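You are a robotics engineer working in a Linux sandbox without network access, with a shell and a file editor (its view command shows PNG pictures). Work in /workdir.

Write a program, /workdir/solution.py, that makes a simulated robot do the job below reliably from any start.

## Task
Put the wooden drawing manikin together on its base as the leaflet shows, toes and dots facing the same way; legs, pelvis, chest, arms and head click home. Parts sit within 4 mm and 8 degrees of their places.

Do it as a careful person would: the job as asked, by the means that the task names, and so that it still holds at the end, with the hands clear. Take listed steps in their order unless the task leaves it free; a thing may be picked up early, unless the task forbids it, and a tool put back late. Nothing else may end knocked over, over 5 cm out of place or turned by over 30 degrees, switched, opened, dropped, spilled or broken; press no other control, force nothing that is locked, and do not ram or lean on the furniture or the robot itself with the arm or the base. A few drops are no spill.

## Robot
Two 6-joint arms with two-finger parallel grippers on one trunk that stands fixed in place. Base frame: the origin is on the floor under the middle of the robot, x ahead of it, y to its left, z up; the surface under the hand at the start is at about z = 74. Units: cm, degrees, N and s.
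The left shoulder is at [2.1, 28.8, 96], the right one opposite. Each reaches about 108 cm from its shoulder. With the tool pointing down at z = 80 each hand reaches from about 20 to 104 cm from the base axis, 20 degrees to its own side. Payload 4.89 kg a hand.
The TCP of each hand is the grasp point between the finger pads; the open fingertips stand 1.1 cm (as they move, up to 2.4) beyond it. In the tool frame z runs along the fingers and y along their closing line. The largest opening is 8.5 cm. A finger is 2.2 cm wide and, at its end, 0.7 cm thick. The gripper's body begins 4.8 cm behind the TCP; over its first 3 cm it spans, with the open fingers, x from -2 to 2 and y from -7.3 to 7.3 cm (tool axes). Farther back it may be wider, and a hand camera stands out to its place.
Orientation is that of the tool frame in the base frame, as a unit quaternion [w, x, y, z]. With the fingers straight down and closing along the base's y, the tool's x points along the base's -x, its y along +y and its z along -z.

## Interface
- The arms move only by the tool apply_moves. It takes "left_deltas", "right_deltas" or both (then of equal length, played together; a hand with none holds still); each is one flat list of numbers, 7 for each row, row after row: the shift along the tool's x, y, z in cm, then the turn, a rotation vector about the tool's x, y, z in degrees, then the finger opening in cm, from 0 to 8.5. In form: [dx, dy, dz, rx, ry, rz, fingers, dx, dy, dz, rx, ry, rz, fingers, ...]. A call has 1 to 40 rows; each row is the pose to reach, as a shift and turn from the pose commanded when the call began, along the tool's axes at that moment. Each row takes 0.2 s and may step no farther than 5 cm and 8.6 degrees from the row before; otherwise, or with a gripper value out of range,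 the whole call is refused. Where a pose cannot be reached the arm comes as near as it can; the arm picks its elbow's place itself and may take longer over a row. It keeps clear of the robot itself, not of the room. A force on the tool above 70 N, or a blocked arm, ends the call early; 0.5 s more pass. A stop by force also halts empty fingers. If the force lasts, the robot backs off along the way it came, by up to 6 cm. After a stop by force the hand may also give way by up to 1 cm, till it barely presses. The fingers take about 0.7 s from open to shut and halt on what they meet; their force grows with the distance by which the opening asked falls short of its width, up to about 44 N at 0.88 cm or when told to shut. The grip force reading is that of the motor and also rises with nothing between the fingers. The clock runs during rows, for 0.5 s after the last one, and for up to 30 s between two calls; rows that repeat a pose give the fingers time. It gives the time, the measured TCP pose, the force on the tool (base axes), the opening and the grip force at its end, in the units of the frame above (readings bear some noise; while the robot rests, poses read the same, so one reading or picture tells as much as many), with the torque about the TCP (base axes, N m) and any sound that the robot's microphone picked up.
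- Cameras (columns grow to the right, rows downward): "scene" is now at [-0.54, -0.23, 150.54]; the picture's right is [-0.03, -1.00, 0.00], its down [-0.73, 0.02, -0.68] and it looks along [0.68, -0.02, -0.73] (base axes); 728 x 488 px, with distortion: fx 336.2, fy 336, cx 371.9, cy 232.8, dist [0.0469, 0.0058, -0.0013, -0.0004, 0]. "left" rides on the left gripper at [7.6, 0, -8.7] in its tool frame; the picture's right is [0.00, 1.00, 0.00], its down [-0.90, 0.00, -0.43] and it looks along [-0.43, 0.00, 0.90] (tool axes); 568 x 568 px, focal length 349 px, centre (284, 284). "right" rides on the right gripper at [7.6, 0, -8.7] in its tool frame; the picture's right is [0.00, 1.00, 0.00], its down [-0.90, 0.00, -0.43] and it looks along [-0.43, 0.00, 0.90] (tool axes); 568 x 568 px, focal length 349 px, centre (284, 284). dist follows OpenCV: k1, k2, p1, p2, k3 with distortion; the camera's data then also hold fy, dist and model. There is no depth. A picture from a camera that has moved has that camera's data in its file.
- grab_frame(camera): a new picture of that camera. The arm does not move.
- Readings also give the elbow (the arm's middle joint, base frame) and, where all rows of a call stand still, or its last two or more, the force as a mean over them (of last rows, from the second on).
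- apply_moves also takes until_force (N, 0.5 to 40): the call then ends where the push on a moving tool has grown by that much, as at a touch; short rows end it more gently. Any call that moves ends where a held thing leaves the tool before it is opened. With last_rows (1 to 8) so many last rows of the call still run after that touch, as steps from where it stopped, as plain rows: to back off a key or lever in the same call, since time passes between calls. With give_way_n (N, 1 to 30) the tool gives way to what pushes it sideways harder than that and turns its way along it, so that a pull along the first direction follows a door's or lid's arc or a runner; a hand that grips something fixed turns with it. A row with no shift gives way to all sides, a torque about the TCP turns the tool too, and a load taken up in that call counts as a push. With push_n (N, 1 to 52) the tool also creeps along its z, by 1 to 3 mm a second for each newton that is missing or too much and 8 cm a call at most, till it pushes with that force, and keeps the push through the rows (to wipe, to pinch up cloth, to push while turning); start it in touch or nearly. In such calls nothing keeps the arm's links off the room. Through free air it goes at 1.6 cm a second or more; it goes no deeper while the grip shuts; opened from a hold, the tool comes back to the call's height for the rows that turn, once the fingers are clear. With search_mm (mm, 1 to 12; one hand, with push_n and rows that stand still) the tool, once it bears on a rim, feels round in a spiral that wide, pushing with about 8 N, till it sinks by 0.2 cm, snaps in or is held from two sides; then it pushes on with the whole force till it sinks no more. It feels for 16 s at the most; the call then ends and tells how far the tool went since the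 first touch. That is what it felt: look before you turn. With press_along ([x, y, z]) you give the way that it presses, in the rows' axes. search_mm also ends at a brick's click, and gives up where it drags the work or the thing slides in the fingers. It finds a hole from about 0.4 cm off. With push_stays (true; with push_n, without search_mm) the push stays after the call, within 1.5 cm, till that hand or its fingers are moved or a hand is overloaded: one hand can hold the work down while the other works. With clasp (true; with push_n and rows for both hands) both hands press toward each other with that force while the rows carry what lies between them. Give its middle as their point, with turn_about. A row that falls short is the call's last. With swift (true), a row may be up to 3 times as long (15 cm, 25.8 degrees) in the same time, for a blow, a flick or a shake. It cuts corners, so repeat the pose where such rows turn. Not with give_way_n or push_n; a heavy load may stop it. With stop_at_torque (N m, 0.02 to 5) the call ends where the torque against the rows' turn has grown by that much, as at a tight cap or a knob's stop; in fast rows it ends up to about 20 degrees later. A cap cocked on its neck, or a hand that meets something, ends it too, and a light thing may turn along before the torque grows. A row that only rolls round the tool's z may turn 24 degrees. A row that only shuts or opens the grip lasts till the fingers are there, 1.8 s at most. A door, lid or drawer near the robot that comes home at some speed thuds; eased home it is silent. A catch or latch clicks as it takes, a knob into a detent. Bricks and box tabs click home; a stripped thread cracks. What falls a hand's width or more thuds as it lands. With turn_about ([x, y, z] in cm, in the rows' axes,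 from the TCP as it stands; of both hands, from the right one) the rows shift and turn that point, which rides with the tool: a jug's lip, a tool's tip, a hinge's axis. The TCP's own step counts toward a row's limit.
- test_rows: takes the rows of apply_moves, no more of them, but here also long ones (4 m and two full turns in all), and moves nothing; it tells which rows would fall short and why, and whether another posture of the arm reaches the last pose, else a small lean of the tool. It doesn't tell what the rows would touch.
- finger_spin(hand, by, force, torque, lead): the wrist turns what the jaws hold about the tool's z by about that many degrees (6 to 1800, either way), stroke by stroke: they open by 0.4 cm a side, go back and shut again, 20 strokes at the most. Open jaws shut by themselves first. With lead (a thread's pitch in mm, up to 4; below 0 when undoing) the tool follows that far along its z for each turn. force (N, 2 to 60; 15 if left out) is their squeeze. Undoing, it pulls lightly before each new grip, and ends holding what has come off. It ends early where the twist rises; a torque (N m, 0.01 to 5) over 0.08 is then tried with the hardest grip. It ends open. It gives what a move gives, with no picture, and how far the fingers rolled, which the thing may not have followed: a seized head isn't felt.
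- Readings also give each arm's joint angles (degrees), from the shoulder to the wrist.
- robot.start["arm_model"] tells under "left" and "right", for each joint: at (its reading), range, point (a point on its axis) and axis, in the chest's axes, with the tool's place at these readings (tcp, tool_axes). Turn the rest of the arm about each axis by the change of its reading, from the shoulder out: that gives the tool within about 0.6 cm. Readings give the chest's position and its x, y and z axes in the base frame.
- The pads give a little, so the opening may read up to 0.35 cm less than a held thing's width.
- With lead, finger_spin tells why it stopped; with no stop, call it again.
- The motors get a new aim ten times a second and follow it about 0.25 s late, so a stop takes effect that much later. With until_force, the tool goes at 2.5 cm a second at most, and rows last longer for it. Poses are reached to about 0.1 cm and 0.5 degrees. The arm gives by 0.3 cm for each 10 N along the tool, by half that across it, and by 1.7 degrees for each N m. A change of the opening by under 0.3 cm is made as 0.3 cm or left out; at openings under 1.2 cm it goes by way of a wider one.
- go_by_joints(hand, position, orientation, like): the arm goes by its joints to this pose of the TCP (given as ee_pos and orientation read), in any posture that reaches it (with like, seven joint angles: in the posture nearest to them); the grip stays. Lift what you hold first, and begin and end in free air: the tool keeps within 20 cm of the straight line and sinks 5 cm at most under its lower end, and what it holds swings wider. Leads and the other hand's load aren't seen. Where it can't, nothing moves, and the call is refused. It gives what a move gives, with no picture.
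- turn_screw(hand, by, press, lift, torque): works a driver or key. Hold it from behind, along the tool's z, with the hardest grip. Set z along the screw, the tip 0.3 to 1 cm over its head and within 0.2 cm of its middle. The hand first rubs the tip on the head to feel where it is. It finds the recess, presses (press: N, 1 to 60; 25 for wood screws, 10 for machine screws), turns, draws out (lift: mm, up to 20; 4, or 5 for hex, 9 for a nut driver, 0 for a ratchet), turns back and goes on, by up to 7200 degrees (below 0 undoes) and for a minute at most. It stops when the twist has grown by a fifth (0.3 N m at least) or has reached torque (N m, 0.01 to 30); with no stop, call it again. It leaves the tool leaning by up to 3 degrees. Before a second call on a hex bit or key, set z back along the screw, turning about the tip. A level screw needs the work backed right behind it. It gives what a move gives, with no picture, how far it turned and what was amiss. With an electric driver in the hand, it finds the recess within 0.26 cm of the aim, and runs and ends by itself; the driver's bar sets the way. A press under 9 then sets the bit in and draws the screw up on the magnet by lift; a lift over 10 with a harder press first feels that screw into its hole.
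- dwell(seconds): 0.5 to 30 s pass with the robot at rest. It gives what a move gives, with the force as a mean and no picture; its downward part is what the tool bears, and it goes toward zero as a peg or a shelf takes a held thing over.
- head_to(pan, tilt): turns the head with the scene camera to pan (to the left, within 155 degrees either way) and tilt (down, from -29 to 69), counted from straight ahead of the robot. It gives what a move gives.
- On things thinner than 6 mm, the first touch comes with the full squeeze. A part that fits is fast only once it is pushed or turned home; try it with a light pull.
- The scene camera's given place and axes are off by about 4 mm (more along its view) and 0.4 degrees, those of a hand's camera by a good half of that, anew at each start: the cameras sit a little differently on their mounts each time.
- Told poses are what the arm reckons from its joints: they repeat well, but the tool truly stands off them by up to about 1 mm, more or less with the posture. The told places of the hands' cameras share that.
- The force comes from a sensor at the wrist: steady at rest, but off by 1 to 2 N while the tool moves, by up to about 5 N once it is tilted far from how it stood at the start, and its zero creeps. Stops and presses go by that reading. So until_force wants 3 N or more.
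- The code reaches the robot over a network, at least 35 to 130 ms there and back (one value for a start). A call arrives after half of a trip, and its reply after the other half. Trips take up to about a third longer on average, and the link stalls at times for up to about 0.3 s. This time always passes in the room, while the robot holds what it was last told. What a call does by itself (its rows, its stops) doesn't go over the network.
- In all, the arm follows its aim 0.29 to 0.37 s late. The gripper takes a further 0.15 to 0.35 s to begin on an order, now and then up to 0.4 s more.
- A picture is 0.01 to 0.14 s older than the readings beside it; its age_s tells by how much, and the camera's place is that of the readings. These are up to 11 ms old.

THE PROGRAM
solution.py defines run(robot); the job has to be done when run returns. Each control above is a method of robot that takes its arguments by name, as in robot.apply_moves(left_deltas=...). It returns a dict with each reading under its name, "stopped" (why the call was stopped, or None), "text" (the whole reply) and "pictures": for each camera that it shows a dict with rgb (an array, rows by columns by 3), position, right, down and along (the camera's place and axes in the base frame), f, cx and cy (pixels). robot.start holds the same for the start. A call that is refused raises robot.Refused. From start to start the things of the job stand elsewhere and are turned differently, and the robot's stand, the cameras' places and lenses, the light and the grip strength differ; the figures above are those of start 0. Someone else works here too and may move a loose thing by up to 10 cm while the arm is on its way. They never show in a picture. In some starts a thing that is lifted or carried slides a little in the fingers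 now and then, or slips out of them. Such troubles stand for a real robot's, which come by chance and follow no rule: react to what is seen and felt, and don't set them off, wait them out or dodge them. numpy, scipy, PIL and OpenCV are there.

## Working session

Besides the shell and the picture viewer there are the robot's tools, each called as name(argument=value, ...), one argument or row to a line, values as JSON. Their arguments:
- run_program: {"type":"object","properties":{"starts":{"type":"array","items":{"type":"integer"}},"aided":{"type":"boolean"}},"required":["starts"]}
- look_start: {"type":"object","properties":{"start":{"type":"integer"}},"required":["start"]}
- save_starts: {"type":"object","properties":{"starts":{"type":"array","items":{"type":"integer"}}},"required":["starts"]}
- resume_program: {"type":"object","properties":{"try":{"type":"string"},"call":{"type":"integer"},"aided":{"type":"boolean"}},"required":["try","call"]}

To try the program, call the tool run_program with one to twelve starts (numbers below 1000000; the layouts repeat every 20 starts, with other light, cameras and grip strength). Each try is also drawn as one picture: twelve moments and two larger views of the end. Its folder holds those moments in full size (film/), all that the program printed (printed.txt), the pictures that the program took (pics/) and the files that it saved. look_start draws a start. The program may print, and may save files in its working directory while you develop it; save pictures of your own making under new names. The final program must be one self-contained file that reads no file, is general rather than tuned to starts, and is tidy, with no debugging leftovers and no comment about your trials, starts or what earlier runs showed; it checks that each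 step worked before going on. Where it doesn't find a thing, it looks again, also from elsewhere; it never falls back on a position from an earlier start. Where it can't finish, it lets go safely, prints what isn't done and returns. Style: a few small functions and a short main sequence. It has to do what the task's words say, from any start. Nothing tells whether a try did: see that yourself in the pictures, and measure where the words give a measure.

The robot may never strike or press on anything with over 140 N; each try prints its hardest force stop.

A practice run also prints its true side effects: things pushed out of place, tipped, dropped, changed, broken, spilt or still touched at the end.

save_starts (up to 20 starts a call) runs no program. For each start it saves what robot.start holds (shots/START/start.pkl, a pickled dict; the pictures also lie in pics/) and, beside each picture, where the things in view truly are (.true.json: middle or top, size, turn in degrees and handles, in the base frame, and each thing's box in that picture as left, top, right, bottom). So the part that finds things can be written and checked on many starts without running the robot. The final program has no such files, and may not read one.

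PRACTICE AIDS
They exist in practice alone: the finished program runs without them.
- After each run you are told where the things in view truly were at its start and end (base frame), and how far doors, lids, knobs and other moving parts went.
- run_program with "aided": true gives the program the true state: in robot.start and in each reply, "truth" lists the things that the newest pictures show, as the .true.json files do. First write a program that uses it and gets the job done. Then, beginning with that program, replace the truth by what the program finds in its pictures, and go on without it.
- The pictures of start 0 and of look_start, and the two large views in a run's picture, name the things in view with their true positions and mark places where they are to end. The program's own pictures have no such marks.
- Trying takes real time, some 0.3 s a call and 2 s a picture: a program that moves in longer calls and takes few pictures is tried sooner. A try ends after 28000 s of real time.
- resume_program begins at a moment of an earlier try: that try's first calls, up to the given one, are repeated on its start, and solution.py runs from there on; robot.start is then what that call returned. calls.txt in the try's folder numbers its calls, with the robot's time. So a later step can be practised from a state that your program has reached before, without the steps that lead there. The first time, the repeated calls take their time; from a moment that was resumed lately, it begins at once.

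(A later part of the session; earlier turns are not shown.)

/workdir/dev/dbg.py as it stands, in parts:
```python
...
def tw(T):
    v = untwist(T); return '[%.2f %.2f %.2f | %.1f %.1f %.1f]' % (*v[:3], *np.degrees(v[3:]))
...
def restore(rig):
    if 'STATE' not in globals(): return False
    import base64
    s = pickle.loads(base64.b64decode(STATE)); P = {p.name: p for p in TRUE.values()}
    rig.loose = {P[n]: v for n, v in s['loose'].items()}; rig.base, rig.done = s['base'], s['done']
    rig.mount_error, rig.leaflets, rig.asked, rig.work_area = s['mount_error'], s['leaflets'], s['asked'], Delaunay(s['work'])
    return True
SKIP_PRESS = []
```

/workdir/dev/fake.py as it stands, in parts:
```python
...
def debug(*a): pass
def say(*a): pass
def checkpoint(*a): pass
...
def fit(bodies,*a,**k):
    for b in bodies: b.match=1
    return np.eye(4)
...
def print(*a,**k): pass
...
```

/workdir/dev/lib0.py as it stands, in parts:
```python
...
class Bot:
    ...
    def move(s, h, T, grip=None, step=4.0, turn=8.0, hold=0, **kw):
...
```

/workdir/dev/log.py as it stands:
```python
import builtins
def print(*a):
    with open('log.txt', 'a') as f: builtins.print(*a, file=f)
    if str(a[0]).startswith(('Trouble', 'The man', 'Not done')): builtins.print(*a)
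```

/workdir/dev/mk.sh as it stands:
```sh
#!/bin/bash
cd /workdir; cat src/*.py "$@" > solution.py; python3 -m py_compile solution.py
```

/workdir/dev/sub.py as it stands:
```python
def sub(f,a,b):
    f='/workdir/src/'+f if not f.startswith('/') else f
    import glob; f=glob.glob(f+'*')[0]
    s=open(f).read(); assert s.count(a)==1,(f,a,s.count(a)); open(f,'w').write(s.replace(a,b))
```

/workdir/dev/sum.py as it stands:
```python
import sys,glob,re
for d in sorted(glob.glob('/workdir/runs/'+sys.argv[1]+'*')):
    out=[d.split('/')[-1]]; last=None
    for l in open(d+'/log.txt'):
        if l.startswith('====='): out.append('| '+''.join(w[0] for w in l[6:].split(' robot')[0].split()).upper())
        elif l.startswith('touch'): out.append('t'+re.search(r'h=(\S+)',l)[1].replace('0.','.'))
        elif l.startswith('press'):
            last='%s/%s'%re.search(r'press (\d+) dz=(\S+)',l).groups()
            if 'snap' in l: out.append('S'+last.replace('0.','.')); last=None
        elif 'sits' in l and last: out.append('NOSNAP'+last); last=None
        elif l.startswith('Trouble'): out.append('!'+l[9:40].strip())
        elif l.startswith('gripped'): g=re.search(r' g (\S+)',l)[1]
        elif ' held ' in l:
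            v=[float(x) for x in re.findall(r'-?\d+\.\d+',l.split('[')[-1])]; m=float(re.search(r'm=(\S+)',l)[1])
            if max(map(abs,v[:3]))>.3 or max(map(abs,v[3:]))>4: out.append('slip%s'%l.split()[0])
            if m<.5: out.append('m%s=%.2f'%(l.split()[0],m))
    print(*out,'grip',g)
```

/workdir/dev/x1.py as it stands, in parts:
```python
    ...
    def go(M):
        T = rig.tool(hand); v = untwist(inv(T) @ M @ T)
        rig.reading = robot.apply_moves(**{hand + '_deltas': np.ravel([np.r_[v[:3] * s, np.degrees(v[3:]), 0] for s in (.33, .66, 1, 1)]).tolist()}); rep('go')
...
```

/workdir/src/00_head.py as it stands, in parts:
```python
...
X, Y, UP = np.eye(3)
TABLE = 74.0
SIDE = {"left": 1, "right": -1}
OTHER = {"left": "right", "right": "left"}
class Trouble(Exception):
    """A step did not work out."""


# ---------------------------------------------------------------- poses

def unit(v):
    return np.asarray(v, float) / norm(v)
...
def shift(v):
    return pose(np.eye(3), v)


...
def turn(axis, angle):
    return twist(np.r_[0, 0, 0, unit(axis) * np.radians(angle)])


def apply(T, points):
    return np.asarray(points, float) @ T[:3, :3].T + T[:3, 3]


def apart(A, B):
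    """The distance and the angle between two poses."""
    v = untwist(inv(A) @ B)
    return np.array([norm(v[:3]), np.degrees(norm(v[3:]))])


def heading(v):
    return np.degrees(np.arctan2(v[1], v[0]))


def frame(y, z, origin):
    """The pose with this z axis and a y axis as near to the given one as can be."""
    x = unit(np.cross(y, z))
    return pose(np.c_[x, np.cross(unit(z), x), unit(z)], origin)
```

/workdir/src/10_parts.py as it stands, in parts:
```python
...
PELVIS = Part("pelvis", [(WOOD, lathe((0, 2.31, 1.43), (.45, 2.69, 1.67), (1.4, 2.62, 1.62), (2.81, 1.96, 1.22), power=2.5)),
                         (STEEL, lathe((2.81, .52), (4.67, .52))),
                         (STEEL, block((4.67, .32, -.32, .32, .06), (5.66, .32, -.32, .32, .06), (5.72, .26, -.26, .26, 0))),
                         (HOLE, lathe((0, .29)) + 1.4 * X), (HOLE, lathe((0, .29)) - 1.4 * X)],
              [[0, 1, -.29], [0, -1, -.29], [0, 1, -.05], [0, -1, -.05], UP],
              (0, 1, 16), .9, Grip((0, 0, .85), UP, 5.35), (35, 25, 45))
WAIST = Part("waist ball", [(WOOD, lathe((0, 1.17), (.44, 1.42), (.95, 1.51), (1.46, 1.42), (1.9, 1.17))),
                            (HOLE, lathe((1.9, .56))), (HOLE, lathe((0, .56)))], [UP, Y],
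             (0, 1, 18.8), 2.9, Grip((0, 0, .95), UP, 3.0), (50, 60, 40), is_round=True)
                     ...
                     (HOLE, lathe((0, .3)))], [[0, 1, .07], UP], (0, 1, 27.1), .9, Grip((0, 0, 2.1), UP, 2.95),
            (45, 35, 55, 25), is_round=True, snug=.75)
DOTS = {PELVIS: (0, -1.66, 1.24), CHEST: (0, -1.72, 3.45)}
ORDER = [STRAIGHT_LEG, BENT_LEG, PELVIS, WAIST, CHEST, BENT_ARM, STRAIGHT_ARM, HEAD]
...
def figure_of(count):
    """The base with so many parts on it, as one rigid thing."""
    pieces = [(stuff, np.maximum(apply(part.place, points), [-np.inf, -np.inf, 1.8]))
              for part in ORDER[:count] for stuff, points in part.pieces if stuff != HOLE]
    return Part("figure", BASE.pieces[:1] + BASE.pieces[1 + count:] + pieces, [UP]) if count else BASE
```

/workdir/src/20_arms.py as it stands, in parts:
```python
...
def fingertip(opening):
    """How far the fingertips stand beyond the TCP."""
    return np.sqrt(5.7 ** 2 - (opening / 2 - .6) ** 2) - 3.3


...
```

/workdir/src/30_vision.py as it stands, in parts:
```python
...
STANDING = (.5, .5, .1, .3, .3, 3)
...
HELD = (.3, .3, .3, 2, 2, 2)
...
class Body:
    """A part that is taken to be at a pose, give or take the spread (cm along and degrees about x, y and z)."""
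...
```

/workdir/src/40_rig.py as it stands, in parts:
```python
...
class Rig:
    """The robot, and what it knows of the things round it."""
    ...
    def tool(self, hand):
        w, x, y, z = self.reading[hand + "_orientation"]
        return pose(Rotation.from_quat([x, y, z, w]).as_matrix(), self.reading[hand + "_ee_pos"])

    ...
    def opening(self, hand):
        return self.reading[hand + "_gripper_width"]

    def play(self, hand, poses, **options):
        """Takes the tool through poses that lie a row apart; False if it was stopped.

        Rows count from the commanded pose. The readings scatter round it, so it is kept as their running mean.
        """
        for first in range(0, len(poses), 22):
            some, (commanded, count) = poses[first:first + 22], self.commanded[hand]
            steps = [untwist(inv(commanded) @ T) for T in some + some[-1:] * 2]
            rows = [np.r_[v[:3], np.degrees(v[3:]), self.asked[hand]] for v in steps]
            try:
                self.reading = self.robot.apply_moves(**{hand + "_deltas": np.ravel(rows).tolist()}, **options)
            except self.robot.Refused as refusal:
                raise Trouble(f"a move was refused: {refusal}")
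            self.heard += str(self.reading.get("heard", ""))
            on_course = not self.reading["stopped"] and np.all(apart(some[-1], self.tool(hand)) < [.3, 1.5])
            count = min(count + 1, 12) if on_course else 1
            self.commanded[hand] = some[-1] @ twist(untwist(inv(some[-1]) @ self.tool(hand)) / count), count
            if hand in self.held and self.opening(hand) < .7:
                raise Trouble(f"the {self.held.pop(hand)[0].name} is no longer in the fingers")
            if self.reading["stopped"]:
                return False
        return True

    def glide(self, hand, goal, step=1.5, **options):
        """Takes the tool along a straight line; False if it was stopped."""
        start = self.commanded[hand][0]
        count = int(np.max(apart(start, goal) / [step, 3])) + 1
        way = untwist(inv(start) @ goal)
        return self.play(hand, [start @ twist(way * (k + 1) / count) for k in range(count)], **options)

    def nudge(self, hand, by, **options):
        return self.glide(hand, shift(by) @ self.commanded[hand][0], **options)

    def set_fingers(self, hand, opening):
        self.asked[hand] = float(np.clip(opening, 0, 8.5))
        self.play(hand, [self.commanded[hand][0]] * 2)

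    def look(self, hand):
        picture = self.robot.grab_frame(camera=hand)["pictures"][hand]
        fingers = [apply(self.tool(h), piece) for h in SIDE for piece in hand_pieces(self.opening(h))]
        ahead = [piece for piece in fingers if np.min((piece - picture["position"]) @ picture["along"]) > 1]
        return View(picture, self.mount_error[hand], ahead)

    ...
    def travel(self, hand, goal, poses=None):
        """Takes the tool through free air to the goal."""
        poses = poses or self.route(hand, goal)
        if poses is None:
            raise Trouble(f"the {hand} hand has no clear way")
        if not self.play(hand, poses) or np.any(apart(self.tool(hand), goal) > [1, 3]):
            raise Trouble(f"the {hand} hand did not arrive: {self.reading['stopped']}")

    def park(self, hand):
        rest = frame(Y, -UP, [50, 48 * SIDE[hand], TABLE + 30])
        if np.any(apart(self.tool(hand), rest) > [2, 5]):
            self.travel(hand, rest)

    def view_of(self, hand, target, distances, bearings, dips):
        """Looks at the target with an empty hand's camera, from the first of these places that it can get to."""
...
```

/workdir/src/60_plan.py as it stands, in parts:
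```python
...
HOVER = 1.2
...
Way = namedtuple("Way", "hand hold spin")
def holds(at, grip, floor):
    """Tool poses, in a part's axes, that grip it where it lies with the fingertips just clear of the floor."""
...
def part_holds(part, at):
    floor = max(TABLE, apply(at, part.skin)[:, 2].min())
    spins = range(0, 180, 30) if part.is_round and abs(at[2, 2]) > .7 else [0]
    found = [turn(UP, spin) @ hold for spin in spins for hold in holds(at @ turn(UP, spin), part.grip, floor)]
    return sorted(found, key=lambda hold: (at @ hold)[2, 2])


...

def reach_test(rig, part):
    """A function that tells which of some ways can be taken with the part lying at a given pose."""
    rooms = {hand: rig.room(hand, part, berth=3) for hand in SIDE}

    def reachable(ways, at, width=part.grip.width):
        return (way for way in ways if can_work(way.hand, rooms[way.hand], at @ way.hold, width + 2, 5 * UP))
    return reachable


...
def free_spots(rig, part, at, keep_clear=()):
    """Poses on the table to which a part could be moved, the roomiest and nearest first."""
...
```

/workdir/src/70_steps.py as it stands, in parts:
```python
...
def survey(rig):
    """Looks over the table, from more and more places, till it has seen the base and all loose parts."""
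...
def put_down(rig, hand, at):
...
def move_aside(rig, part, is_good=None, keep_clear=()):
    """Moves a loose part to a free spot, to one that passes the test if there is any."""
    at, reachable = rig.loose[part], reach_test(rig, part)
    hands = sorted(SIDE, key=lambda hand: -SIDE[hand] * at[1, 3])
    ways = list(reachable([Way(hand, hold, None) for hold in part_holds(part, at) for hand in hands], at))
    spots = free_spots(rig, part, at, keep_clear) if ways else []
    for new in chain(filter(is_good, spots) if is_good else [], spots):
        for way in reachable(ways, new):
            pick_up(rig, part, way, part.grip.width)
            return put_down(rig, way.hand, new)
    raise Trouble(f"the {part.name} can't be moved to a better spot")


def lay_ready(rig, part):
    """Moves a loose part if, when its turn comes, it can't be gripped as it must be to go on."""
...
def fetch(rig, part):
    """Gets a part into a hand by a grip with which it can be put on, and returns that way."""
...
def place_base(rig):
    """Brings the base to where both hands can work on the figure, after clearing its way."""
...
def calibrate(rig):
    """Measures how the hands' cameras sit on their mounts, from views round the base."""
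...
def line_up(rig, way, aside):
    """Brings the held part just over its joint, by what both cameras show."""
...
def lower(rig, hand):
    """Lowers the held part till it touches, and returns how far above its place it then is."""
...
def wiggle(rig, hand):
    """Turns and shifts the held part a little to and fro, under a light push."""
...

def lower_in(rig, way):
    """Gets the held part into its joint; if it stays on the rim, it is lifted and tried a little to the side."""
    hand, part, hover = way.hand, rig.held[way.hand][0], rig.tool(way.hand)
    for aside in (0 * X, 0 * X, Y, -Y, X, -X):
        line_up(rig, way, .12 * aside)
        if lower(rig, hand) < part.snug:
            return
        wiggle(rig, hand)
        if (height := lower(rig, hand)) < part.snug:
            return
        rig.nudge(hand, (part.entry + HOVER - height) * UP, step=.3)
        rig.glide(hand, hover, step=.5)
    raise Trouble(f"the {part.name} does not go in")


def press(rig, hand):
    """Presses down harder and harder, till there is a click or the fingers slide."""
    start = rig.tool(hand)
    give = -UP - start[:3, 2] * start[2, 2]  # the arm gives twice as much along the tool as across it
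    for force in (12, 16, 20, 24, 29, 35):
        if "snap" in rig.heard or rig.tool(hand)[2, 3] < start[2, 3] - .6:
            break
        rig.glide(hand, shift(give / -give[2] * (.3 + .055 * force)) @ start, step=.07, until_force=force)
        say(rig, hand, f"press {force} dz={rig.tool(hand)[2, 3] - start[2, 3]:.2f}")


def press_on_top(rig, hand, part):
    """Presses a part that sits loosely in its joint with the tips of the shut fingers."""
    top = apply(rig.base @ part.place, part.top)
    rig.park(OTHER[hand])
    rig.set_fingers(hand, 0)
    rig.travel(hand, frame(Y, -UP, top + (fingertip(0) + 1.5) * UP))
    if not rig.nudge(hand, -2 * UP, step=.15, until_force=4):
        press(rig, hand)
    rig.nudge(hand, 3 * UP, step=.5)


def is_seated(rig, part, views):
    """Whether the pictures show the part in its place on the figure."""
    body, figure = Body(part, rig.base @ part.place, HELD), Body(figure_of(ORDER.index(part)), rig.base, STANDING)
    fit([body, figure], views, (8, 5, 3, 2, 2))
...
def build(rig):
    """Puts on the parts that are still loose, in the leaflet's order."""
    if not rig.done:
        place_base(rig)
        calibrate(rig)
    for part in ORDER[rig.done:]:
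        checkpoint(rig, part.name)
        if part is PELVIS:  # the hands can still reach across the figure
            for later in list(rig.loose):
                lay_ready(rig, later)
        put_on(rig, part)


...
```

resume_program(
  try="016_start8",
  call=86,
)

```text
start 8: the program ran to its end; ended at 241 s after 19 calls; force stops 0; side effects: mk leg straight is still touched; picture: runs/023_start8/film.png
truly, at the start (base frame, cm): manikin base middle [81.2, -16.7, 74.9], turned -134.0 degrees; waist ball middle [62.3, -0.9, 74.9], turned 112.0 degrees; straight leg middle [68.1, -40.1, 75.1], turned -53.0 degrees; bent leg middle [69.0, 15.3, 75.1], turned -97.0 degrees; pelvis block middle [98.8, -7.9, 75.1], turned 42.0 degrees; chest block middle [82.5, 8.6, 75.7], turned -63.0 degrees; straight arm middle [87.5, 19.0, 74.7], turned -73.0 degrees; bent arm middle [89.7, -42.0, 74.6], turned -104.0 degrees; manikin head middle [65.8, -23.1, 75.4], turned 127.0 degrees
truly, at the end (base frame, cm): manikin base middle [73.1, -0.8, 74.9], turned -22.0 degrees; waist ball middle [62.3, -0.9, 74.9], turned 112.0 degrees; straight leg middle [74.4, -1.4, 83.1], turned -22.0 degrees; bent leg middle [69.0, 15.3, 75.1], turned -97.0 degrees; pelvis block middle [98.8, -7.9, 75.1], turned 42.0 degrees; chest block middle [82.5, 8.6, 75.7], turned -63.0 degrees; straight arm middle [87.5, 19.0, 74.7], turned -73.0 degrees; bent arm middle [89.7, -42.0, 74.6], turned -104.0 degrees; leaflet middle [115.8, -1.9, 87.3], turned -94.0 degrees
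truly, parts that move: red mailer right front ear turns from 90 (shut) to 0 (open) degrees: -0 at the start, -0 to -0 on the way, -0 at the end; red mailer right inner wall turns from 90 (shut) to 0 (open) degrees: 0 at the start, 0 to 0 on the way, 0 at the end; red mailer right wall top turns from 90 (shut) to 0 (open) degrees: -0 at the start, -0 to -0 on the way, -0 at the end; red mailer right outer wall turns from 90 (shut) to 0 (open) degrees: -0 at the start, -0 to -0 on the way, -0 at the end
go [-0.01  0.02 -0.02] [-0.3   0.    4.4  -0.07 -0.03 -0.02]   2.09
go [-0.03  0.05 -0.03] [-0.5   0.    7.8  -0.16 -0.08 -0.03]   2.09
go [-0.09  0.05 -0.05] [-0.3   0.1  12.5  -0.12 -0.2   0.02]   2.09
go [-0.09  0.01 -0.18] [-3.9  -2.4  18.3  -0.03 -0.12 -0.02] snap  2.09
go [-0.1   0.02 -0.19] [-1.3  -2.9  23.2  -0.06 -0.22 -0.01]   2.09
go [-0.09  0.01 -0.69] [-4.3  -2.2  20.   -0.13 -0.22 -0.08]   2.05
go [-0.1   0.01 -0.96] [-1.2  -2.6  20.9  -0.1  -0.11 -0.07]   2.01
go [-0.09  0.01 -1.18] [-1.2  -3.   19.9  -0.1  -0.21 -0.04]   1.98
go [-0.09  0.   -1.49] [-1.8  -3.3  20.4  -0.05 -0.26  0.03]   1.94
go [-0.11  0.   -1.84] [-1.7  -3.3  21.    0.01 -0.22  0.07]   1.86
go [-0.09 -0.01 -2.19] [-0.7  -2.8  21.   -0.04 -0.12 -0.01]   1.82
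go [-0.11 -0.01 -2.39] [-1.7  -2.9  20.2  -0.11 -0.33  0.03]   1.79
go [-0.12 -0.02 -2.65] [-2.   -2.9  21.3  -0.09 -0.26  0.  ]   1.75
go [-0.11 -0.01 -3.22] [-1.7  -3.1  15.7  -0.03 -0.18  0.06]   1.67
go [-0.11 -0.01 -3.26] [-2.1  -3.2  20.4  -0.06 -0.22  0.05]   1.67
go [-0.09 -0.01 -3.32] [-2.6  -3.9  25.6  -0.1  -0.35  0.03]   1.67
go [-0.1  -0.01 -3.37] [-2.7  -4.6  30.3  -0.12 -0.34  0.03]   1.63
```

resume_program(
  try="016_start8",
  call=349,
)

```text
start 8: the program ran to its end; ended at 832 s after 8 calls; force stops 0; side effects: mk arm straight is still touched; picture: runs/024_start8/film.png
truly, at the start (base frame, cm): manikin base middle [81.2, -16.7, 74.9], turned -134.0 degrees; waist ball middle [62.3, -0.9, 74.9], turned 112.0 degrees; straight leg middle [68.1, -40.1, 75.1], turned -53.0 degrees; bent leg middle [69.0, 15.3, 75.1], turned -97.0 degrees; pelvis block middle [98.8, -7.9, 75.1], turned 42.0 degrees; chest block middle [82.5, 8.6, 75.7], turned -63.0 degrees; straight arm middle [87.5, 19.0, 74.7], turned -73.0 degrees; bent arm middle [89.7, -42.0, 74.6], turned -104.0 degrees; manikin head middle [65.8, -23.1, 75.4], turned 127.0 degrees
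truly, at the end (base frame, cm): manikin base middle [73.1, -0.8, 74.9], turned -22.0 degrees; waist ball middle [73.4, 0.2, 93.7], turned -17.0 degrees; straight leg middle [74.4, -1.4, 83.0], turned -22.0 degrees; bent leg middle [71.3, -1.6, 83.0], turned -23.0 degrees; pelvis block middle [73.4, 0.1, 92.9], turned -22.0 degrees; chest block middle [73.4, 0.1, 98.4], turned -23.0 degrees; straight arm middle [70.2, 1.5, 93.9], turned -26.0 degrees; bent arm middle [79.0, -2.3, 102.5], turned -23.0 degrees
go [ 0.01  0.02 -0.05] [-0.2   0.    4.3   0.09 -0.19  0.  ]   1.44
go [ 0.01  0.02 -0.13] [-0.4   0.5   9.    0.13 -0.27 -0.14]   1.44
go [ 0.04  0.03 -0.21] [ 0.1   0.5  15.1   0.09 -0.4  -0.11]   1.44
go [ 0.05  0.05 -0.31] [ 1.2   0.2  20.9   0.3  -0.34  0.05] snap  1.44
go [ 0.01  0.07 -0.51] [ 0.1   0.7  23.2   0.23 -0.33 -0.05]   1.44
go [-0.02  0.08 -0.56] [ 0.8   1.5  30.    0.39 -0.46 -0.05]   1.44
```

```bash
cd /workdir
python3 - <<'E'
import sys; sys.path.insert(0,'dev')
from sub import sub
sub('00','''    """A step did not work out."""
''','''    """A step did not work out."""


class Dropped(Trouble):
    """A part has left the fingers."""
''')
sub('40','''    def play(self, hand, poses, **options):''','''    def force(self, hand):
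        return np.array(self.reading[hand + "_contact_force"])

    def play(self, hand, poses, **options):''')
sub('40','''            if hand in self.held and self.opening(hand) < .7:
                raise Trouble(f"the {self.held.pop(hand)[0].name} is no longer in the fingers")
''','''            for holder in self.held:
                if self.opening(holder) < .7:
                    raise Dropped(f"the {self.held.pop(holder)[0].name} is no longer in the fingers")
''')
s=open('src/70_steps.py').read()
a=s.index('def lower_in(')
new='''def lower_in(rig, way):
    """Gets the held part into its joint; if it stays on the rim, it is lifted and tried a little to the side."""
    hand, part, hover = way.hand, rig.held[way.hand][0], rig.tool(way.hand)
    for aside in (0 * X, 0 * X, Y, -Y, X, -X):
        line_up(rig, way, .12 * aside)
        unladen = rig.force(hand)
        if lower(rig, hand) < part.snug:
            return
        wiggle(rig, hand)
        if (height := lower(rig, hand)) < part.snug:
            return
        rig.nudge(hand, (part.entry + .5 - height) * UP, step=.2)
        print("   lifted", rig.force(hand) - unladen)
        if (unladen - rig.force(hand))[2] > 1.5:  # the figure hangs on it, so it is in after all
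            lower(rig, hand)
            return
        rig.nudge(hand, (HOVER - .5) * UP, step=.3)
        rig.glide(hand, hover, step=.5)
    raise Trouble(f"the {part.name} does not go in")


def press(rig, hand, depth):
    """Presses down step by step and gives way sideways, till it clicks, the push is firm or the hand is so much lower."""
    unladen, floor = rig.force(hand), rig.tool(hand)[2, 3] - depth
    for _ in range(40):
        push = rig.force(hand) - unladen
        if "snap" in rig.heard or push[2] > 30 or rig.tool(hand)[2, 3] < floor:
            break
        rig.nudge(hand, push * [.015, .015, 0] - .17 * UP)
    say(rig, hand, f"press {push[2]:.0f} dz={rig.tool(hand)[2, 3] - floor - depth:.2f}")
    rig.nudge(hand, push * [.015, .015, .042], step=.3)


def press_on_top(rig, hand, part):
    """Presses a part that sits loosely in its joint with the tips of the shut fingers."""
    top = apply(rig.base @ part.place, part.top)
    rig.set_fingers(hand, 0)
    rig.park(OTHER[hand])
    rig.travel(hand, frame(Y, -UP, top + (fingertip(0) + 1.8) * UP))
    if not rig.nudge(hand, -2.3 * UP, step=.15, until_force=4):
        press(rig, hand, 1)
    rig.nudge(hand, 3 * UP, step=.5)


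def is_seated(rig, part):
    """Whether the hands' cameras show the part in its joint."""
    body, figure = Body(part, rig.base @ part.place, HELD), Body(figure_of(ORDER.index(part)), rig.base, STANDING)
    views = [rig.look(hand) for hand in SIDE]
    fit([body, figure], views, (12, 8, 5, 3, 2, 2))
    debug("left", views, [body, figure])
    print("   sits", tw(inv(figure.at @ part.place) @ body.at), tw(figure.at))
    if figure.match > .5:
        rig.base = figure.at
    return body.match > .45 and np.all(apart(figure.at @ part.place, body.at) < [part.snug + .1, 10])


def watch(rig, hand, part):
    """Turns the other hand's camera on a part's joint, from across this hand's line of view."""
    joint = (rig.base @ part.place @ part.joint)[:3, 3] + part.entry * UP
    across = np.outer([90, 110, 70, 130, 50, 150], [SIDE[hand], -SIDE[hand]]).ravel()
    rig.view_of(OTHER[hand], joint, (22, 26, 32), heading(rig.tool(hand)[:3, 2]) + across, (28, 38, 18, 48))


def put_on(rig, part):
    """Fetches a part, stands it over its place, presses it home and lets go."""
    way, outward = fetch(rig, part), np.sign(part.place[0, 3])
    hand, hover = way.hand, rig.base @ part.place @ shift([1.5 * outward, 0, part.entry + HOVER])
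    rig.travel(hand, hover @ way.spin @ inv(rig.held[hand][1]))
    rig.heard = ""
    with suppress(Dropped):  # from here it may well fall into its joint
        watch(rig, hand, part)
        lower_in(rig, way)
        if part is not WAIST and part.name not in SKIP_PRESS:
            press(rig, hand, 3.8 if outward else .6)  # sliding down a limb, the fingers come to a thicker piece
        del rig.held[hand]
    rig.set_fingers(hand, max(rig.opening(hand), part.grip.width) + .7)
    rig.nudge(hand, -4 * rig.tool(hand)[:3, 2], step=.6)
    if not is_seated(rig, part) and "snap" not in rig.heard:
        raise Trouble(f"the {part.name} is not in its place")
    rig.done += 1
    if part is not WAIST and "snap" not in rig.heard:
        rig.faults.append(f"the {part.name} did not click home")
        if not outward:
            press_on_top(rig, hand, part)
        if "snap" in rig.heard:
            rig.faults.pop()
    rig.park(OTHER[hand])


# ---------------------------------------------------------------- the job

def free_hands(rig):
    """Lays down what the hands hold, and takes them out of the way, as far as they can move."""
    for hand in sorted(SIDE, key=lambda h: h in rig.held) * 2:
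        with suppress(Trouble):
            if hand in rig.held:
                part, in_hand = rig.held[hand]
                reachable, ways = reach_test(rig, part), [Way(hand, inv(in_hand), None)]
                spots = (at for at in free_spots(rig, part, rig.lay[part]) if any(reachable(ways, shift(1.5 * UP) @ at)))
                put_down(rig, hand, next(spots, rig.lay[part]))
            rig.park(hand)


def build(rig):
    """Puts on the parts that are still loose, in the leaflet's order."""
    if not rig.done:
        place_base(rig)
        calibrate(rig)
    for part in ORDER[rig.done:]:
        checkpoint(rig, part.name)
        while part is PELVIS and rig.to_lay_ready:  # the hands can still reach across the figure
            lay_ready(rig, rig.to_lay_ready.pop())
        put_on(rig, part)


def run(robot):
    rig, setbacks = Rig(robot), Counter()
    while rig.done < len(ORDER) and setbacks[rig.done] < 5 and not rig.held:
        try:
            if setbacks or not restore(rig):
                survey(rig)
            build(rig)
        except Trouble as trouble:
            print("Trouble:", trouble)
            setbacks[rig.done] += 1
        free_hands(rig)
    faults = rig.faults + [f"the {part.name} is not on" for part in ORDER[rig.done:]]
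    print("Not done: " + "; ".join(faults) if faults else "The manikin is together.")
'''
open('src/70_steps.py','w').write(s[:a]+new)
E
cat dev/fake.py
```

```text
# dry run of the whole plan with a perfect kinematic robot and perfect vision
exec(open('/workdir/dev/common.py').read())
import traceback
class Fake:
    class Refused(Exception): pass
    def __init__(s,i):
        s.start=pickle.load(open(f'/workdir/shots/{i}/start.pkl','rb')); s.r=dict(s.start); s.r['stopped']=None; s.T={h:mkrig(i).tool(h) for h in SIDE}; s.t=0; s.n=0; s.carry=[]
    def apply_moves(s,**k):
        h='left' if 'left_deltas' in k else 'right'; rows=np.reshape(k[h+'_deltas'],(-1,7)); prev=T0=s.T[h]; s.n+=1
        for r in rows:
            T=T0@twist(np.r_[r[:3],np.radians(r[3:6])]); assert np.all(apart(prev,T)<[5,8.6]),apart(prev,T); prev=T; s.t+=.2
            if h in s.rig.held: p,ih=s.rig.held[h]; s.carry.append((p.name,*apply(T@ih,p.middle)))
        q=joints_for(h,T,-1); assert q is not None,'unreachable'
        s.T[h]=T; x,y,z,w=Rotation.from_matrix(T[:3,:3]).as_quat(); s.t+=.7
        s.r.update({h+'_ee_pos':T[:3,3],h+'_orientation':[w,x,y,z],h+'_joint angles':np.insert(q,2,0),h+'_gripper_width':4 if r[6]==3.5 else r[6] or s.width,'time_s':s.t}); return dict(s.r)
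def debug(*a): pass
def say(*a): pass
def checkpoint(*a): pass
class V:
    def __init__(s,c): s.camera=c
Rig.look=lambda s,h: V(s.tool(h)@CAMERA)
def fit(bodies,*a,**k):
    for b in bodies: b.match=1
    return np.eye(4)
def examine(rig,part): rig.robot.width=part.grip.width; close_views(rig,part)
def press(rig,hand): rig.nudge(hand,.3*UP); rig.heard="snap"
OUT=[]
def wrap(n,f):
    g=globals()[n]
    def w(*a,**k): OUT.append(f(*a)); return g(*a,**k)
    globals()[n]=w
short=lambda p:''.join(w[0] for w in p.name.split()).upper()
wrap('move_aside',lambda r,p,*a:'mv'+short(p)); wrap('slide_base',lambda *a:'slide')
def obs(rig,way,_):
    c=rig.tool(OTHER[way.hand])@CAMERA; p=rig.held[way.hand][0]; d=(rig.base@p.place@p.joint)[:3,3]+p.entry*UP-c[:3,3]; z=rig.tool(way.hand)[:3,2]
    return '%s:%s%.0f(%.0f/%.0f/%.0f)'%(short(p),way.hand[0],np.degrees(np.arcsin(-z[2])),norm(d),(heading(d)-heading(z)+180)%360-180,np.degrees(np.arcsin(-unit(d)[2])))
wrap('line_up',obs)
LEAF={0:(106.9,12.9,-87),1:(112.1,33.9,-88),2:(108.8,17.1,-71),3:(108,31.9,-93),4:(110,20,-97),5:(105.2,10.4,-89),6:(105.5,14.6,-78),7:(108,22,-90),8:(115.8,-1.9,-94),9:(103.4,24.3,-108)}
_print=print
def print(*a,**k): pass
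def dry(i,jitter=None):
    R=Fake(i); rig=R.rig=Rig(R); rig.loose=load(i); OUT.clear(); t=time.time()
    if jitter is not None:
        rng=np.random.default_rng(jitter)
        for p,at in rig.loose.items():
            c=apply(at,p.middle)*[1,1,0]; rig.loose[p]=shift(c)@turn(UP,rng.uniform(-180,180) if p in (BASE,PELVIS,CHEST,HEAD) else rng.uniform(-20,20))@shift(-c)@at
    rig.work_area=Delaunay(np.vstack([apply(at,p.skin[::9])[:,:2] for p,at in rig.loose.items()])); rig.base=rig.loose.pop(BASE)
    x,y,a=LEAF[i]; cells=apply(shift([x,y,74])@turn(UP,a+90),list(product(range(-9,20,2),range(-20,21,2),[0]))); rig.leaflets=np.vstack([cells+[h/4,0,h] for h in range(0,30,2)])
    try:
        for h in SIDE: rig.park(h)
        build(rig)
        for h in SIDE: rig.park(h)
    except Exception as e: OUT.append('!!! %r '%e+'<'.join(f.name for f in traceback.extract_tb(e.__traceback__)[::-1][:5]))
    C=np.array([c[1:] for c in R.carry] or [[0,0,0]])
    _print(i,jitter,rig.base[:2,3].round(),'cpu',round(time.time()-t),'t',round(R.t),'n',R.n,'minx %.0f (edge %.0f) maxz %.0f'%(C[:,0].min(),rig.work_area.points[:,0].min(),C[:,2].max()),*OUT,flush=True)
    return R
if __name__=='__main__':
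    for a in sys.argv[1:]: dry(*map(int,a.split(':')))
```

```bash
cd /workdir && python3 - <<'E'
import sys; sys.path.insert(0,'dev')
from sub import sub
sub('70','''        while part is PELVIS and rig.to_lay_ready:  # the hands can still reach across the figure
            lay_ready(rig, rig.to_lay_ready.pop())
''','''        if part is PELVIS:  # the hands can still reach across the figure
            for later in list(rig.loose):
                lay_ready(rig, later)
''')
sub('70','''    at, reachable = rig.loose[part], reach_test(rig, part)
    hands = sorted(SIDE, key=lambda hand: -SIDE[hand] * at[1, 3])
    ways = list(reachable([Way(hand, hold, None) for hold in part_holds(part, at) for hand in hands], at))
''','''    at, reachable = rig.loose[part], reach_test(rig, part)
    hands = sorted(SIDE, key=lambda hand: -SIDE[hand] * at[1, 3])
    ways = [Way(hand, hold, None) for hold in part_holds(part, at) for hand in hands]
    ways = list(reachable(ways, at)) or list(reach_test(rig, part, berth=0)(ways, at))
''')
sub('70','''            return put_down(rig, way.hand, new)
    raise Trouble(f"the {part.name} can't be moved to a better spot")
''','''            put_down(rig, way.hand, new)
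            return
''')
sub('60','''def reach_test(rig, part):''','''def reach_test(rig, part, berth=3):''')
sub('60','''berth=3) for hand''','''berth=berth) for hand''')
sub('60','''    floor = max(TABLE, apply(at, part.skin)[:, 2].min())
    spins = range(0, 180, 30) if part.is_round and abs(at[2, 2]) > .7 else [0]
    found = [turn(UP, spin) @ hold for spin in spins for hold in holds(at @ turn(UP, spin), part.grip, floor)]
''','''    """The grips on a loose part, the steepest first. If it is high enough, it may be lying on the base."""
    floors = [TABLE, TABLE + 2] if apply(at, part.grip.point)[2] > TABLE + 2.3 else [TABLE]
    spins = [turn(UP, spin) for spin in range(0, 180, 30 if part.is_round and abs(at[2, 2]) > .7 else 180)]
    found = [spin @ hold for floor, spin in product(floors, spins) for hold in holds(at @ spin, part.grip, floor)]
''')
sub('/workdir/dev/fake.py','def press(rig,hand)','def press(rig,hand,d)')
sub('10','snug=.75','snug=.78')
E
python3 dev/fake.py 0 1 & python3 dev/fake.py 2 3; wait; dev/mk.sh dev/dbg.py dev/log.py
python3 - <<'E'
s=open('/workdir/dev/sum.py').read()
s=s.replace("r'press (\\d+) dz","r'press (-?\\d+) dz")
open('/workdir/dev/sum.py','w').write(s)
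E
```

```text
2 None [73.  3.] cpu 17 t 666 n 236 minx 67 (edge 63) maxz 111 slide SL:r46(22/-90/28) BL:r42(22/-90/18) mvP mvSA mvH P:l34(22/110/28) WB:l50(22/110/18) C:l45(22/130/28) BA:r-4(22/-90/28) SA:r-8(22/-90/28) H:r44(22/-110/28)
0 None [73.  3.] cpu 22 t 666 n 235 minx 60 (edge 57) maxz 111 slide SL:r46(22/-90/28) BL:r42(22/-90/18) mvP mvC mvSA P:l34(22/110/28) WB:l50(22/110/18) C:l45(22/130/28) BA:r-4(22/-90/28) SA:r-8(22/-90/28) H:r44(22/-110/28)
3 None [73.  3.] cpu 16 t 690 n 237 minx 64 (edge 60) maxz 111 slide SL:r46(22/-90/28) BL:r42(22/-90/18) mvP mvSA mvH P:l34(22/110/28) WB:l50(22/110/18) C:l45(22/130/28) BA:r-4(22/-90/28) SA:r-3(22/-90/28) H:l44(22/110/28)
1 None [78.  3.] cpu 11 t 677 n 242 minx 56 (edge 68) maxz 113 mvP slide SL:r46(22/-90/28) BL:r42(22/-90/18) mvC mvSA mvP P:l34(22/110/28) WB:l50(22/110/18) C:l45(22/130/28) BA:r-4(22/-90/28) SA:r7(22/-90/28) H:l44(22/110/28)
```

run_program(
  starts=[40,61,42,43,44,47],
)

```text
start 40: the program ran to its end; ended at 882 s after 325 calls; force stops 0; side effects: none; picture: runs/025_start40/film.png
truly, at the start (base frame, cm): manikin base middle [63.1, -8.2, 74.9], turned -161.0 degrees; waist ball middle [90.1, 18.0, 74.9], turned -12.0 degrees; straight leg middle [59.8, -27.9, 75.1], turned -92.0 degrees; bent leg middle [63.8, 14.6, 75.1], turned -106.0 degrees; pelvis block middle [76.9, -19.1, 75.1], turned -11.0 degrees; chest block middle [85.5, 3.0, 75.7], turned -131.0 degrees; straight arm middle [78.1, 15.9, 74.7], turned -107.0 degrees; bent arm middle [69.8, -34.8, 74.6], turned -110.0 degrees; manikin head middle [84.0, -32.1, 75.4], turned -139.0 degrees
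truly, at the end (base frame, cm): manikin base middle [67.2, -6.7, 74.9], turned -157.0 degrees; waist ball middle [90.1, 18.0, 74.9], turned -12.0 degrees; straight leg middle [59.8, -27.9, 75.1], turned -92.0 degrees; bent leg middle [63.8, 14.6, 75.1], turned -106.0 degrees; pelvis block middle [76.9, -19.1, 75.1], turned -11.0 degrees; chest block middle [85.5, 3.0, 75.7], turned -131.0 degrees; straight arm middle [78.1, 15.9, 74.7], turned -107.0 degrees; bent arm middle [69.8, -34.8, 74.6], turned -110.0 degrees; manikin head middle [84.0, -32.1, 75.4], turned -139.0 degrees; crayon box middle [68.0, 58.5, 74.8], turned 7.0 degrees; red mailer right inner wall middle [68.7, 67.6, 74.1], turned to 0.0 degrees (shut 90.0, open 0.0); red mailer right front ear middle [61.0, 74.3, 74.1], turned to -0.0 degrees (shut 90.0, open 0.0); red mailer right wall top middle [68.7, 70.5, 74.1], turned to -0.0 degrees (shut 90.0, open 0.0); nib box middle [79.0, 58.0, 74.8], turned -100.0 degrees; red mailer right outer wall middle [68.7, 73.5, 74.1], turned to -0.0 degrees (shut 90.0, open 0.0)
truly, parts that move: red mailer right inner wall turns from 90 (shut) to 0 (open) degrees: 0 at the start, 0 to 0 on the way, 0 at the end; red mailer right front ear turns from 90 (shut) to 0 (open) degrees: -0 at the start, -0 to -0 on the way, -0 at the end; red mailer right wall top turns from 90 (shut) to 0 (open) degrees: -0 at the start, -0 to -0 on the way, -0 at the end; red mailer right outer wall turns from 90 (shut) to 0 (open) degrees: -0 at the start, -0 to -0 on the way, -0 at the end
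Trouble: the base did not follow the hand
Trouble: the base did not follow the hand
Trouble: the base did not follow the hand
Trouble: the base did not follow the hand
Trouble: the base did not follow the hand
Not done: the straight leg is not on; the bent leg is not on; the pelvis is not on; the waist ball is not on; the chest is not on; the bent arm is not on; the straight arm is not on; the head is not on

start 61: the program ran to its end; ended at 1007 s after 459 calls; force stops 0; side effects: none; picture: runs/025_start61/film.png
truly, at the start (base frame, cm): manikin base middle [97.2, -5.0, 74.9], turned 74.0 degrees; waist ball middle [69.2, 9.6, 74.9], turned -158.0 degrees; straight leg middle [73.2, -24.6, 75.1], turned -72.0 degrees; bent leg middle [72.2, 28.0, 75.1], turned -99.0 degrees; pelvis block middle [79.3, -8.2, 75.1], turned 60.0 degrees; chest block middle [86.1, 15.2, 75.7], turned -37.0 degrees; straight arm middle [88.7, 36.0, 74.7], turned -83.0 degrees; bent arm middle [85.2, -21.2, 74.6], turned -81.0 degrees; manikin head middle [70.5, -6.7, 75.4], turned -15.0 degrees
truly, at the end (base frame, cm): manikin base middle [77.9, 3.1, 74.9], turned -24.0 degrees; waist ball middle [78.3, 4.0, 93.7], turned -160.0 degrees; straight leg middle [79.2, 2.5, 83.0], turned -24.0 degrees; bent leg middle [76.1, 2.3, 83.0], turned -24.0 degrees; pelvis block middle [78.3, 4.0, 92.9], turned -24.0 degrees; chest block middle [78.3, 4.0, 98.4], turned -23.0 degrees; straight arm middle [75.0, 5.4, 93.9], turned -23.0 degrees; bent arm middle [84.0, 1.5, 102.4], turned -24.0 degrees; manikin head middle [78.4, 4.0, 103.2], turned 51.0 degrees
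truly, parts that move: red mailer right inner wall turns from 90 (shut) to 0 (open) degrees: 0 at the start, 0 to 0 on the way, 0 at the end; red mailer right wall top turns from 90 (shut) to 0 (open) degrees: -0 at the start, -0 to -0 on the way, -0 at the end
Trouble: the pelvis is no longer in the fingers
The manikin is together.

start 42: the program ran to its end; ended at 993 s after 432 calls; force stops 0; side effects: none; picture: runs/025_start42/film.png
truly, at the start (base frame, cm): manikin base middle [71.7, 4.3, 74.9], turned -72.0 degrees; waist ball middle [87.7, 10.3, 74.9], turned 54.0 degrees; straight leg middle [68.7, -20.2, 75.1], turned -110.0 degrees; bent leg middle [67.3, 25.0, 75.1], turned -99.0 degrees; pelvis block middle [92.6, -15.4, 75.1], turned -180.0 degrees; chest block middle [86.6, -1.9, 75.7], turned 178.0 degrees; straight arm middle [84.8, 29.8, 74.7], turned -105.0 degrees; bent arm middle [82.9, -27.7, 74.6], turned -51.0 degrees; manikin head middle [82.8, -11.7, 75.4], turned 113.0 degrees
truly, at the end (base frame, cm): manikin base middle [72.9, 2.9, 74.9], turned -20.0 degrees; waist ball middle [73.3, 3.9, 93.7], turned -1.0 degrees; straight leg middle [74.2, 2.4, 83.0], turned -21.0 degrees; bent leg middle [71.1, 2.1, 83.0], turned -19.0 degrees; pelvis block middle [73.2, 3.9, 92.9], turned -21.0 degrees; chest block middle [73.2, 3.9, 98.4], turned -21.0 degrees; straight arm middle [69.9, 5.1, 93.9], turned -18.0 degrees; bent arm middle [79.0, 1.7, 102.4], turned -20.0 degrees; manikin head middle [73.3, 3.9, 103.1], turned -127.0 degrees; crayon box middle [73.0, 68.5, 74.8], turned 7.0 degrees
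The manikin is together.

start 43: the program ran to its end; ended at 918 s after 419 calls; force stops 0; side effects: none; picture: runs/025_start43/film.png
truly, at the start (base frame, cm): manikin base middle [67.6, 7.5, 74.9], turned -77.0 degrees; waist ball middle [76.6, 38.2, 74.9], turned 11.0 degrees; straight leg middle [65.0, -14.7, 75.1], turned -92.0 degrees; bent leg middle [64.4, 29.9, 75.1], turned -101.0 degrees; pelvis block middle [90.3, -0.1, 75.1], turned 153.0 degrees; chest block middle [90.9, 18.6, 75.7], turned 177.0 degrees; straight arm middle [84.0, 32.6, 74.7], turned -92.0 degrees; bent arm middle [76.0, -22.0, 74.6], turned -105.0 degrees; manikin head middle [88.7, 6.3, 75.4], turned -84.0 degrees
truly, at the end (base frame, cm): manikin base middle [73.1, 3.0, 74.9], turned -23.0 degrees; waist ball middle [73.5, 3.8, 93.7], turned -129.0 degrees; straight leg middle [74.4, 2.4, 83.0], turned -23.0 degrees; bent leg middle [71.3, 2.2, 83.0], turned -23.0 degrees; pelvis block middle [73.5, 3.9, 92.9], turned -23.0 degrees; chest block middle [73.5, 3.9, 98.4], turned -23.0 degrees; straight arm middle [70.2, 5.3, 93.9], turned -25.0 degrees; bent arm middle [79.2, 1.5, 102.4], turned -23.0 degrees; manikin head middle [73.6, 3.9, 103.1], turned 54.0 degrees; crayon box middle [68.0, 73.5, 74.8], turned 7.0 degrees
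The manikin is together.

start 44: the program ran to its end; ended at 921 s after 452 calls; force stops 0; side effects: none; picture: runs/025_start44/film.png
truly, at the start (base frame, cm): manikin base middle [76.8, 5.1, 74.9], turned -163.0 degrees; waist ball middle [63.9, 39.8, 74.9], turned -110.0 degrees; straight leg middle [65.2, -23.6, 75.1], turned -90.0 degrees; bent leg middle [66.6, 26.1, 75.1], turned -97.0 degrees; pelvis block middle [94.5, -10.4, 75.1], turned -101.0 degrees; chest block middle [90.8, 15.2, 75.7], turned -148.0 degrees; straight arm middle [88.5, 35.4, 74.7], turned -59.0 degrees; bent arm middle [77.8, -24.1, 74.6], turned -48.0 degrees; manikin head middle [76.0, -36.3, 75.4], turned 87.0 degrees
truly, at the end (base frame, cm): manikin base middle [73.0, 3.2, 74.9], turned -19.0 degrees; waist ball middle [73.3, 4.1, 93.7], turned 165.0 degrees; straight leg middle [74.3, 2.7, 83.0], turned -19.0 degrees; bent leg middle [71.2, 2.3, 83.0], turned -19.0 degrees; pelvis block middle [73.3, 4.1, 92.9], turned -16.0 degrees; chest block middle [73.3, 4.1, 98.4], turned -18.0 degrees; straight arm middle [69.9, 5.2, 93.9], turned -18.0 degrees; bent arm middle [79.2, 2.2, 102.4], turned -18.0 degrees; manikin head middle [73.3, 4.2, 103.2], turned -124.0 degrees; crayon box middle [73.0, 68.5, 74.8], turned 7.0 degrees
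truly, parts that move: red mailer right inner wall turns from 90 (shut) to 0 (open) degrees: 0 at the start, 0 to 0 on the way, 0 at the end; red mailer right wall top turns from 90 (shut) to 0 (open) degrees: -0 at the start, -0 to -0 on the way, -0 at the end
The manikin is together.

start 47: the program ran to its end; ended at 1164 s after 540 calls; force stops 0; side effects: none; picture: runs/025_start47/film.png
truly, at the start (base frame, cm): manikin base middle [76.3, -3.6, 74.9], turned 13.0 degrees; waist ball middle [69.9, -18.5, 74.9], turned -5.0 degrees; straight leg middle [59.4, -27.3, 75.1], turned -92.0 degrees; bent leg middle [62.8, 15.9, 75.1], turned -95.0 degrees; pelvis block middle [62.4, -4.5, 75.1], turned -47.0 degrees; chest block middle [90.5, -3.8, 75.7], turned 54.0 degrees; straight arm middle [81.7, 21.6, 74.7], turned -93.0 degrees; bent arm middle [68.5, -32.6, 74.6], turned -70.0 degrees; manikin head middle [86.2, -15.2, 75.4], turned 121.0 degrees
truly, at the end (base frame, cm): manikin base middle [72.9, 3.0, 74.9], turned -22.0 degrees; waist ball middle [73.2, 3.8, 93.7], turned -155.0 degrees; straight leg middle [74.2, 2.4, 83.0], turned -22.0 degrees; bent leg middle [71.0, 2.2, 83.0], turned -22.0 degrees; pelvis block middle [73.2, 3.9, 92.9], turned -20.0 degrees; chest block middle [73.2, 3.9, 98.4], turned -21.0 degrees; straight arm middle [69.9, 5.1, 93.9], turned -18.0 degrees; bent arm middle [79.0, 1.7, 102.4], turned -21.0 degrees; manikin head middle [73.2, 3.9, 103.1], turned -128.0 degrees; crayon box middle [68.0, 63.5, 74.8], turned 7.0 degrees; red mailer right inner wall middle [68.7, 72.6, 74.1], turned to 0.0 degrees (shut 90.0, open 0.0); nib box middle [79.0, 63.0, 74.8], turned -100.0 degrees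; red mailer right front ear middle [61.1, 79.3, 74.1], turned to -0.0 degrees (shut 90.0, open 0.0); red mailer right wall top middle [68.7, 75.5, 74.1], turned to -0.0 degrees (shut 90.0, open 0.0)
truly, parts that move: red mailer right inner wall turns from 90 (shut) to 0 (open) degrees: 0 at the start, 0 to 0 on the way, 0 at the end; red mailer right front ear turns from 90 (shut) to 0 (open) degrees: -0 at the start, -0 to -0 on the way, -0 at the end; red mailer right wall top turns from 90 (shut) to 0 (open) degrees: -0 at the start, -0 to -0 on the way, -0 at the end
Trouble: the left hand has no clear way
Trouble: the straight arm is not in its place
The manikin is together.
```

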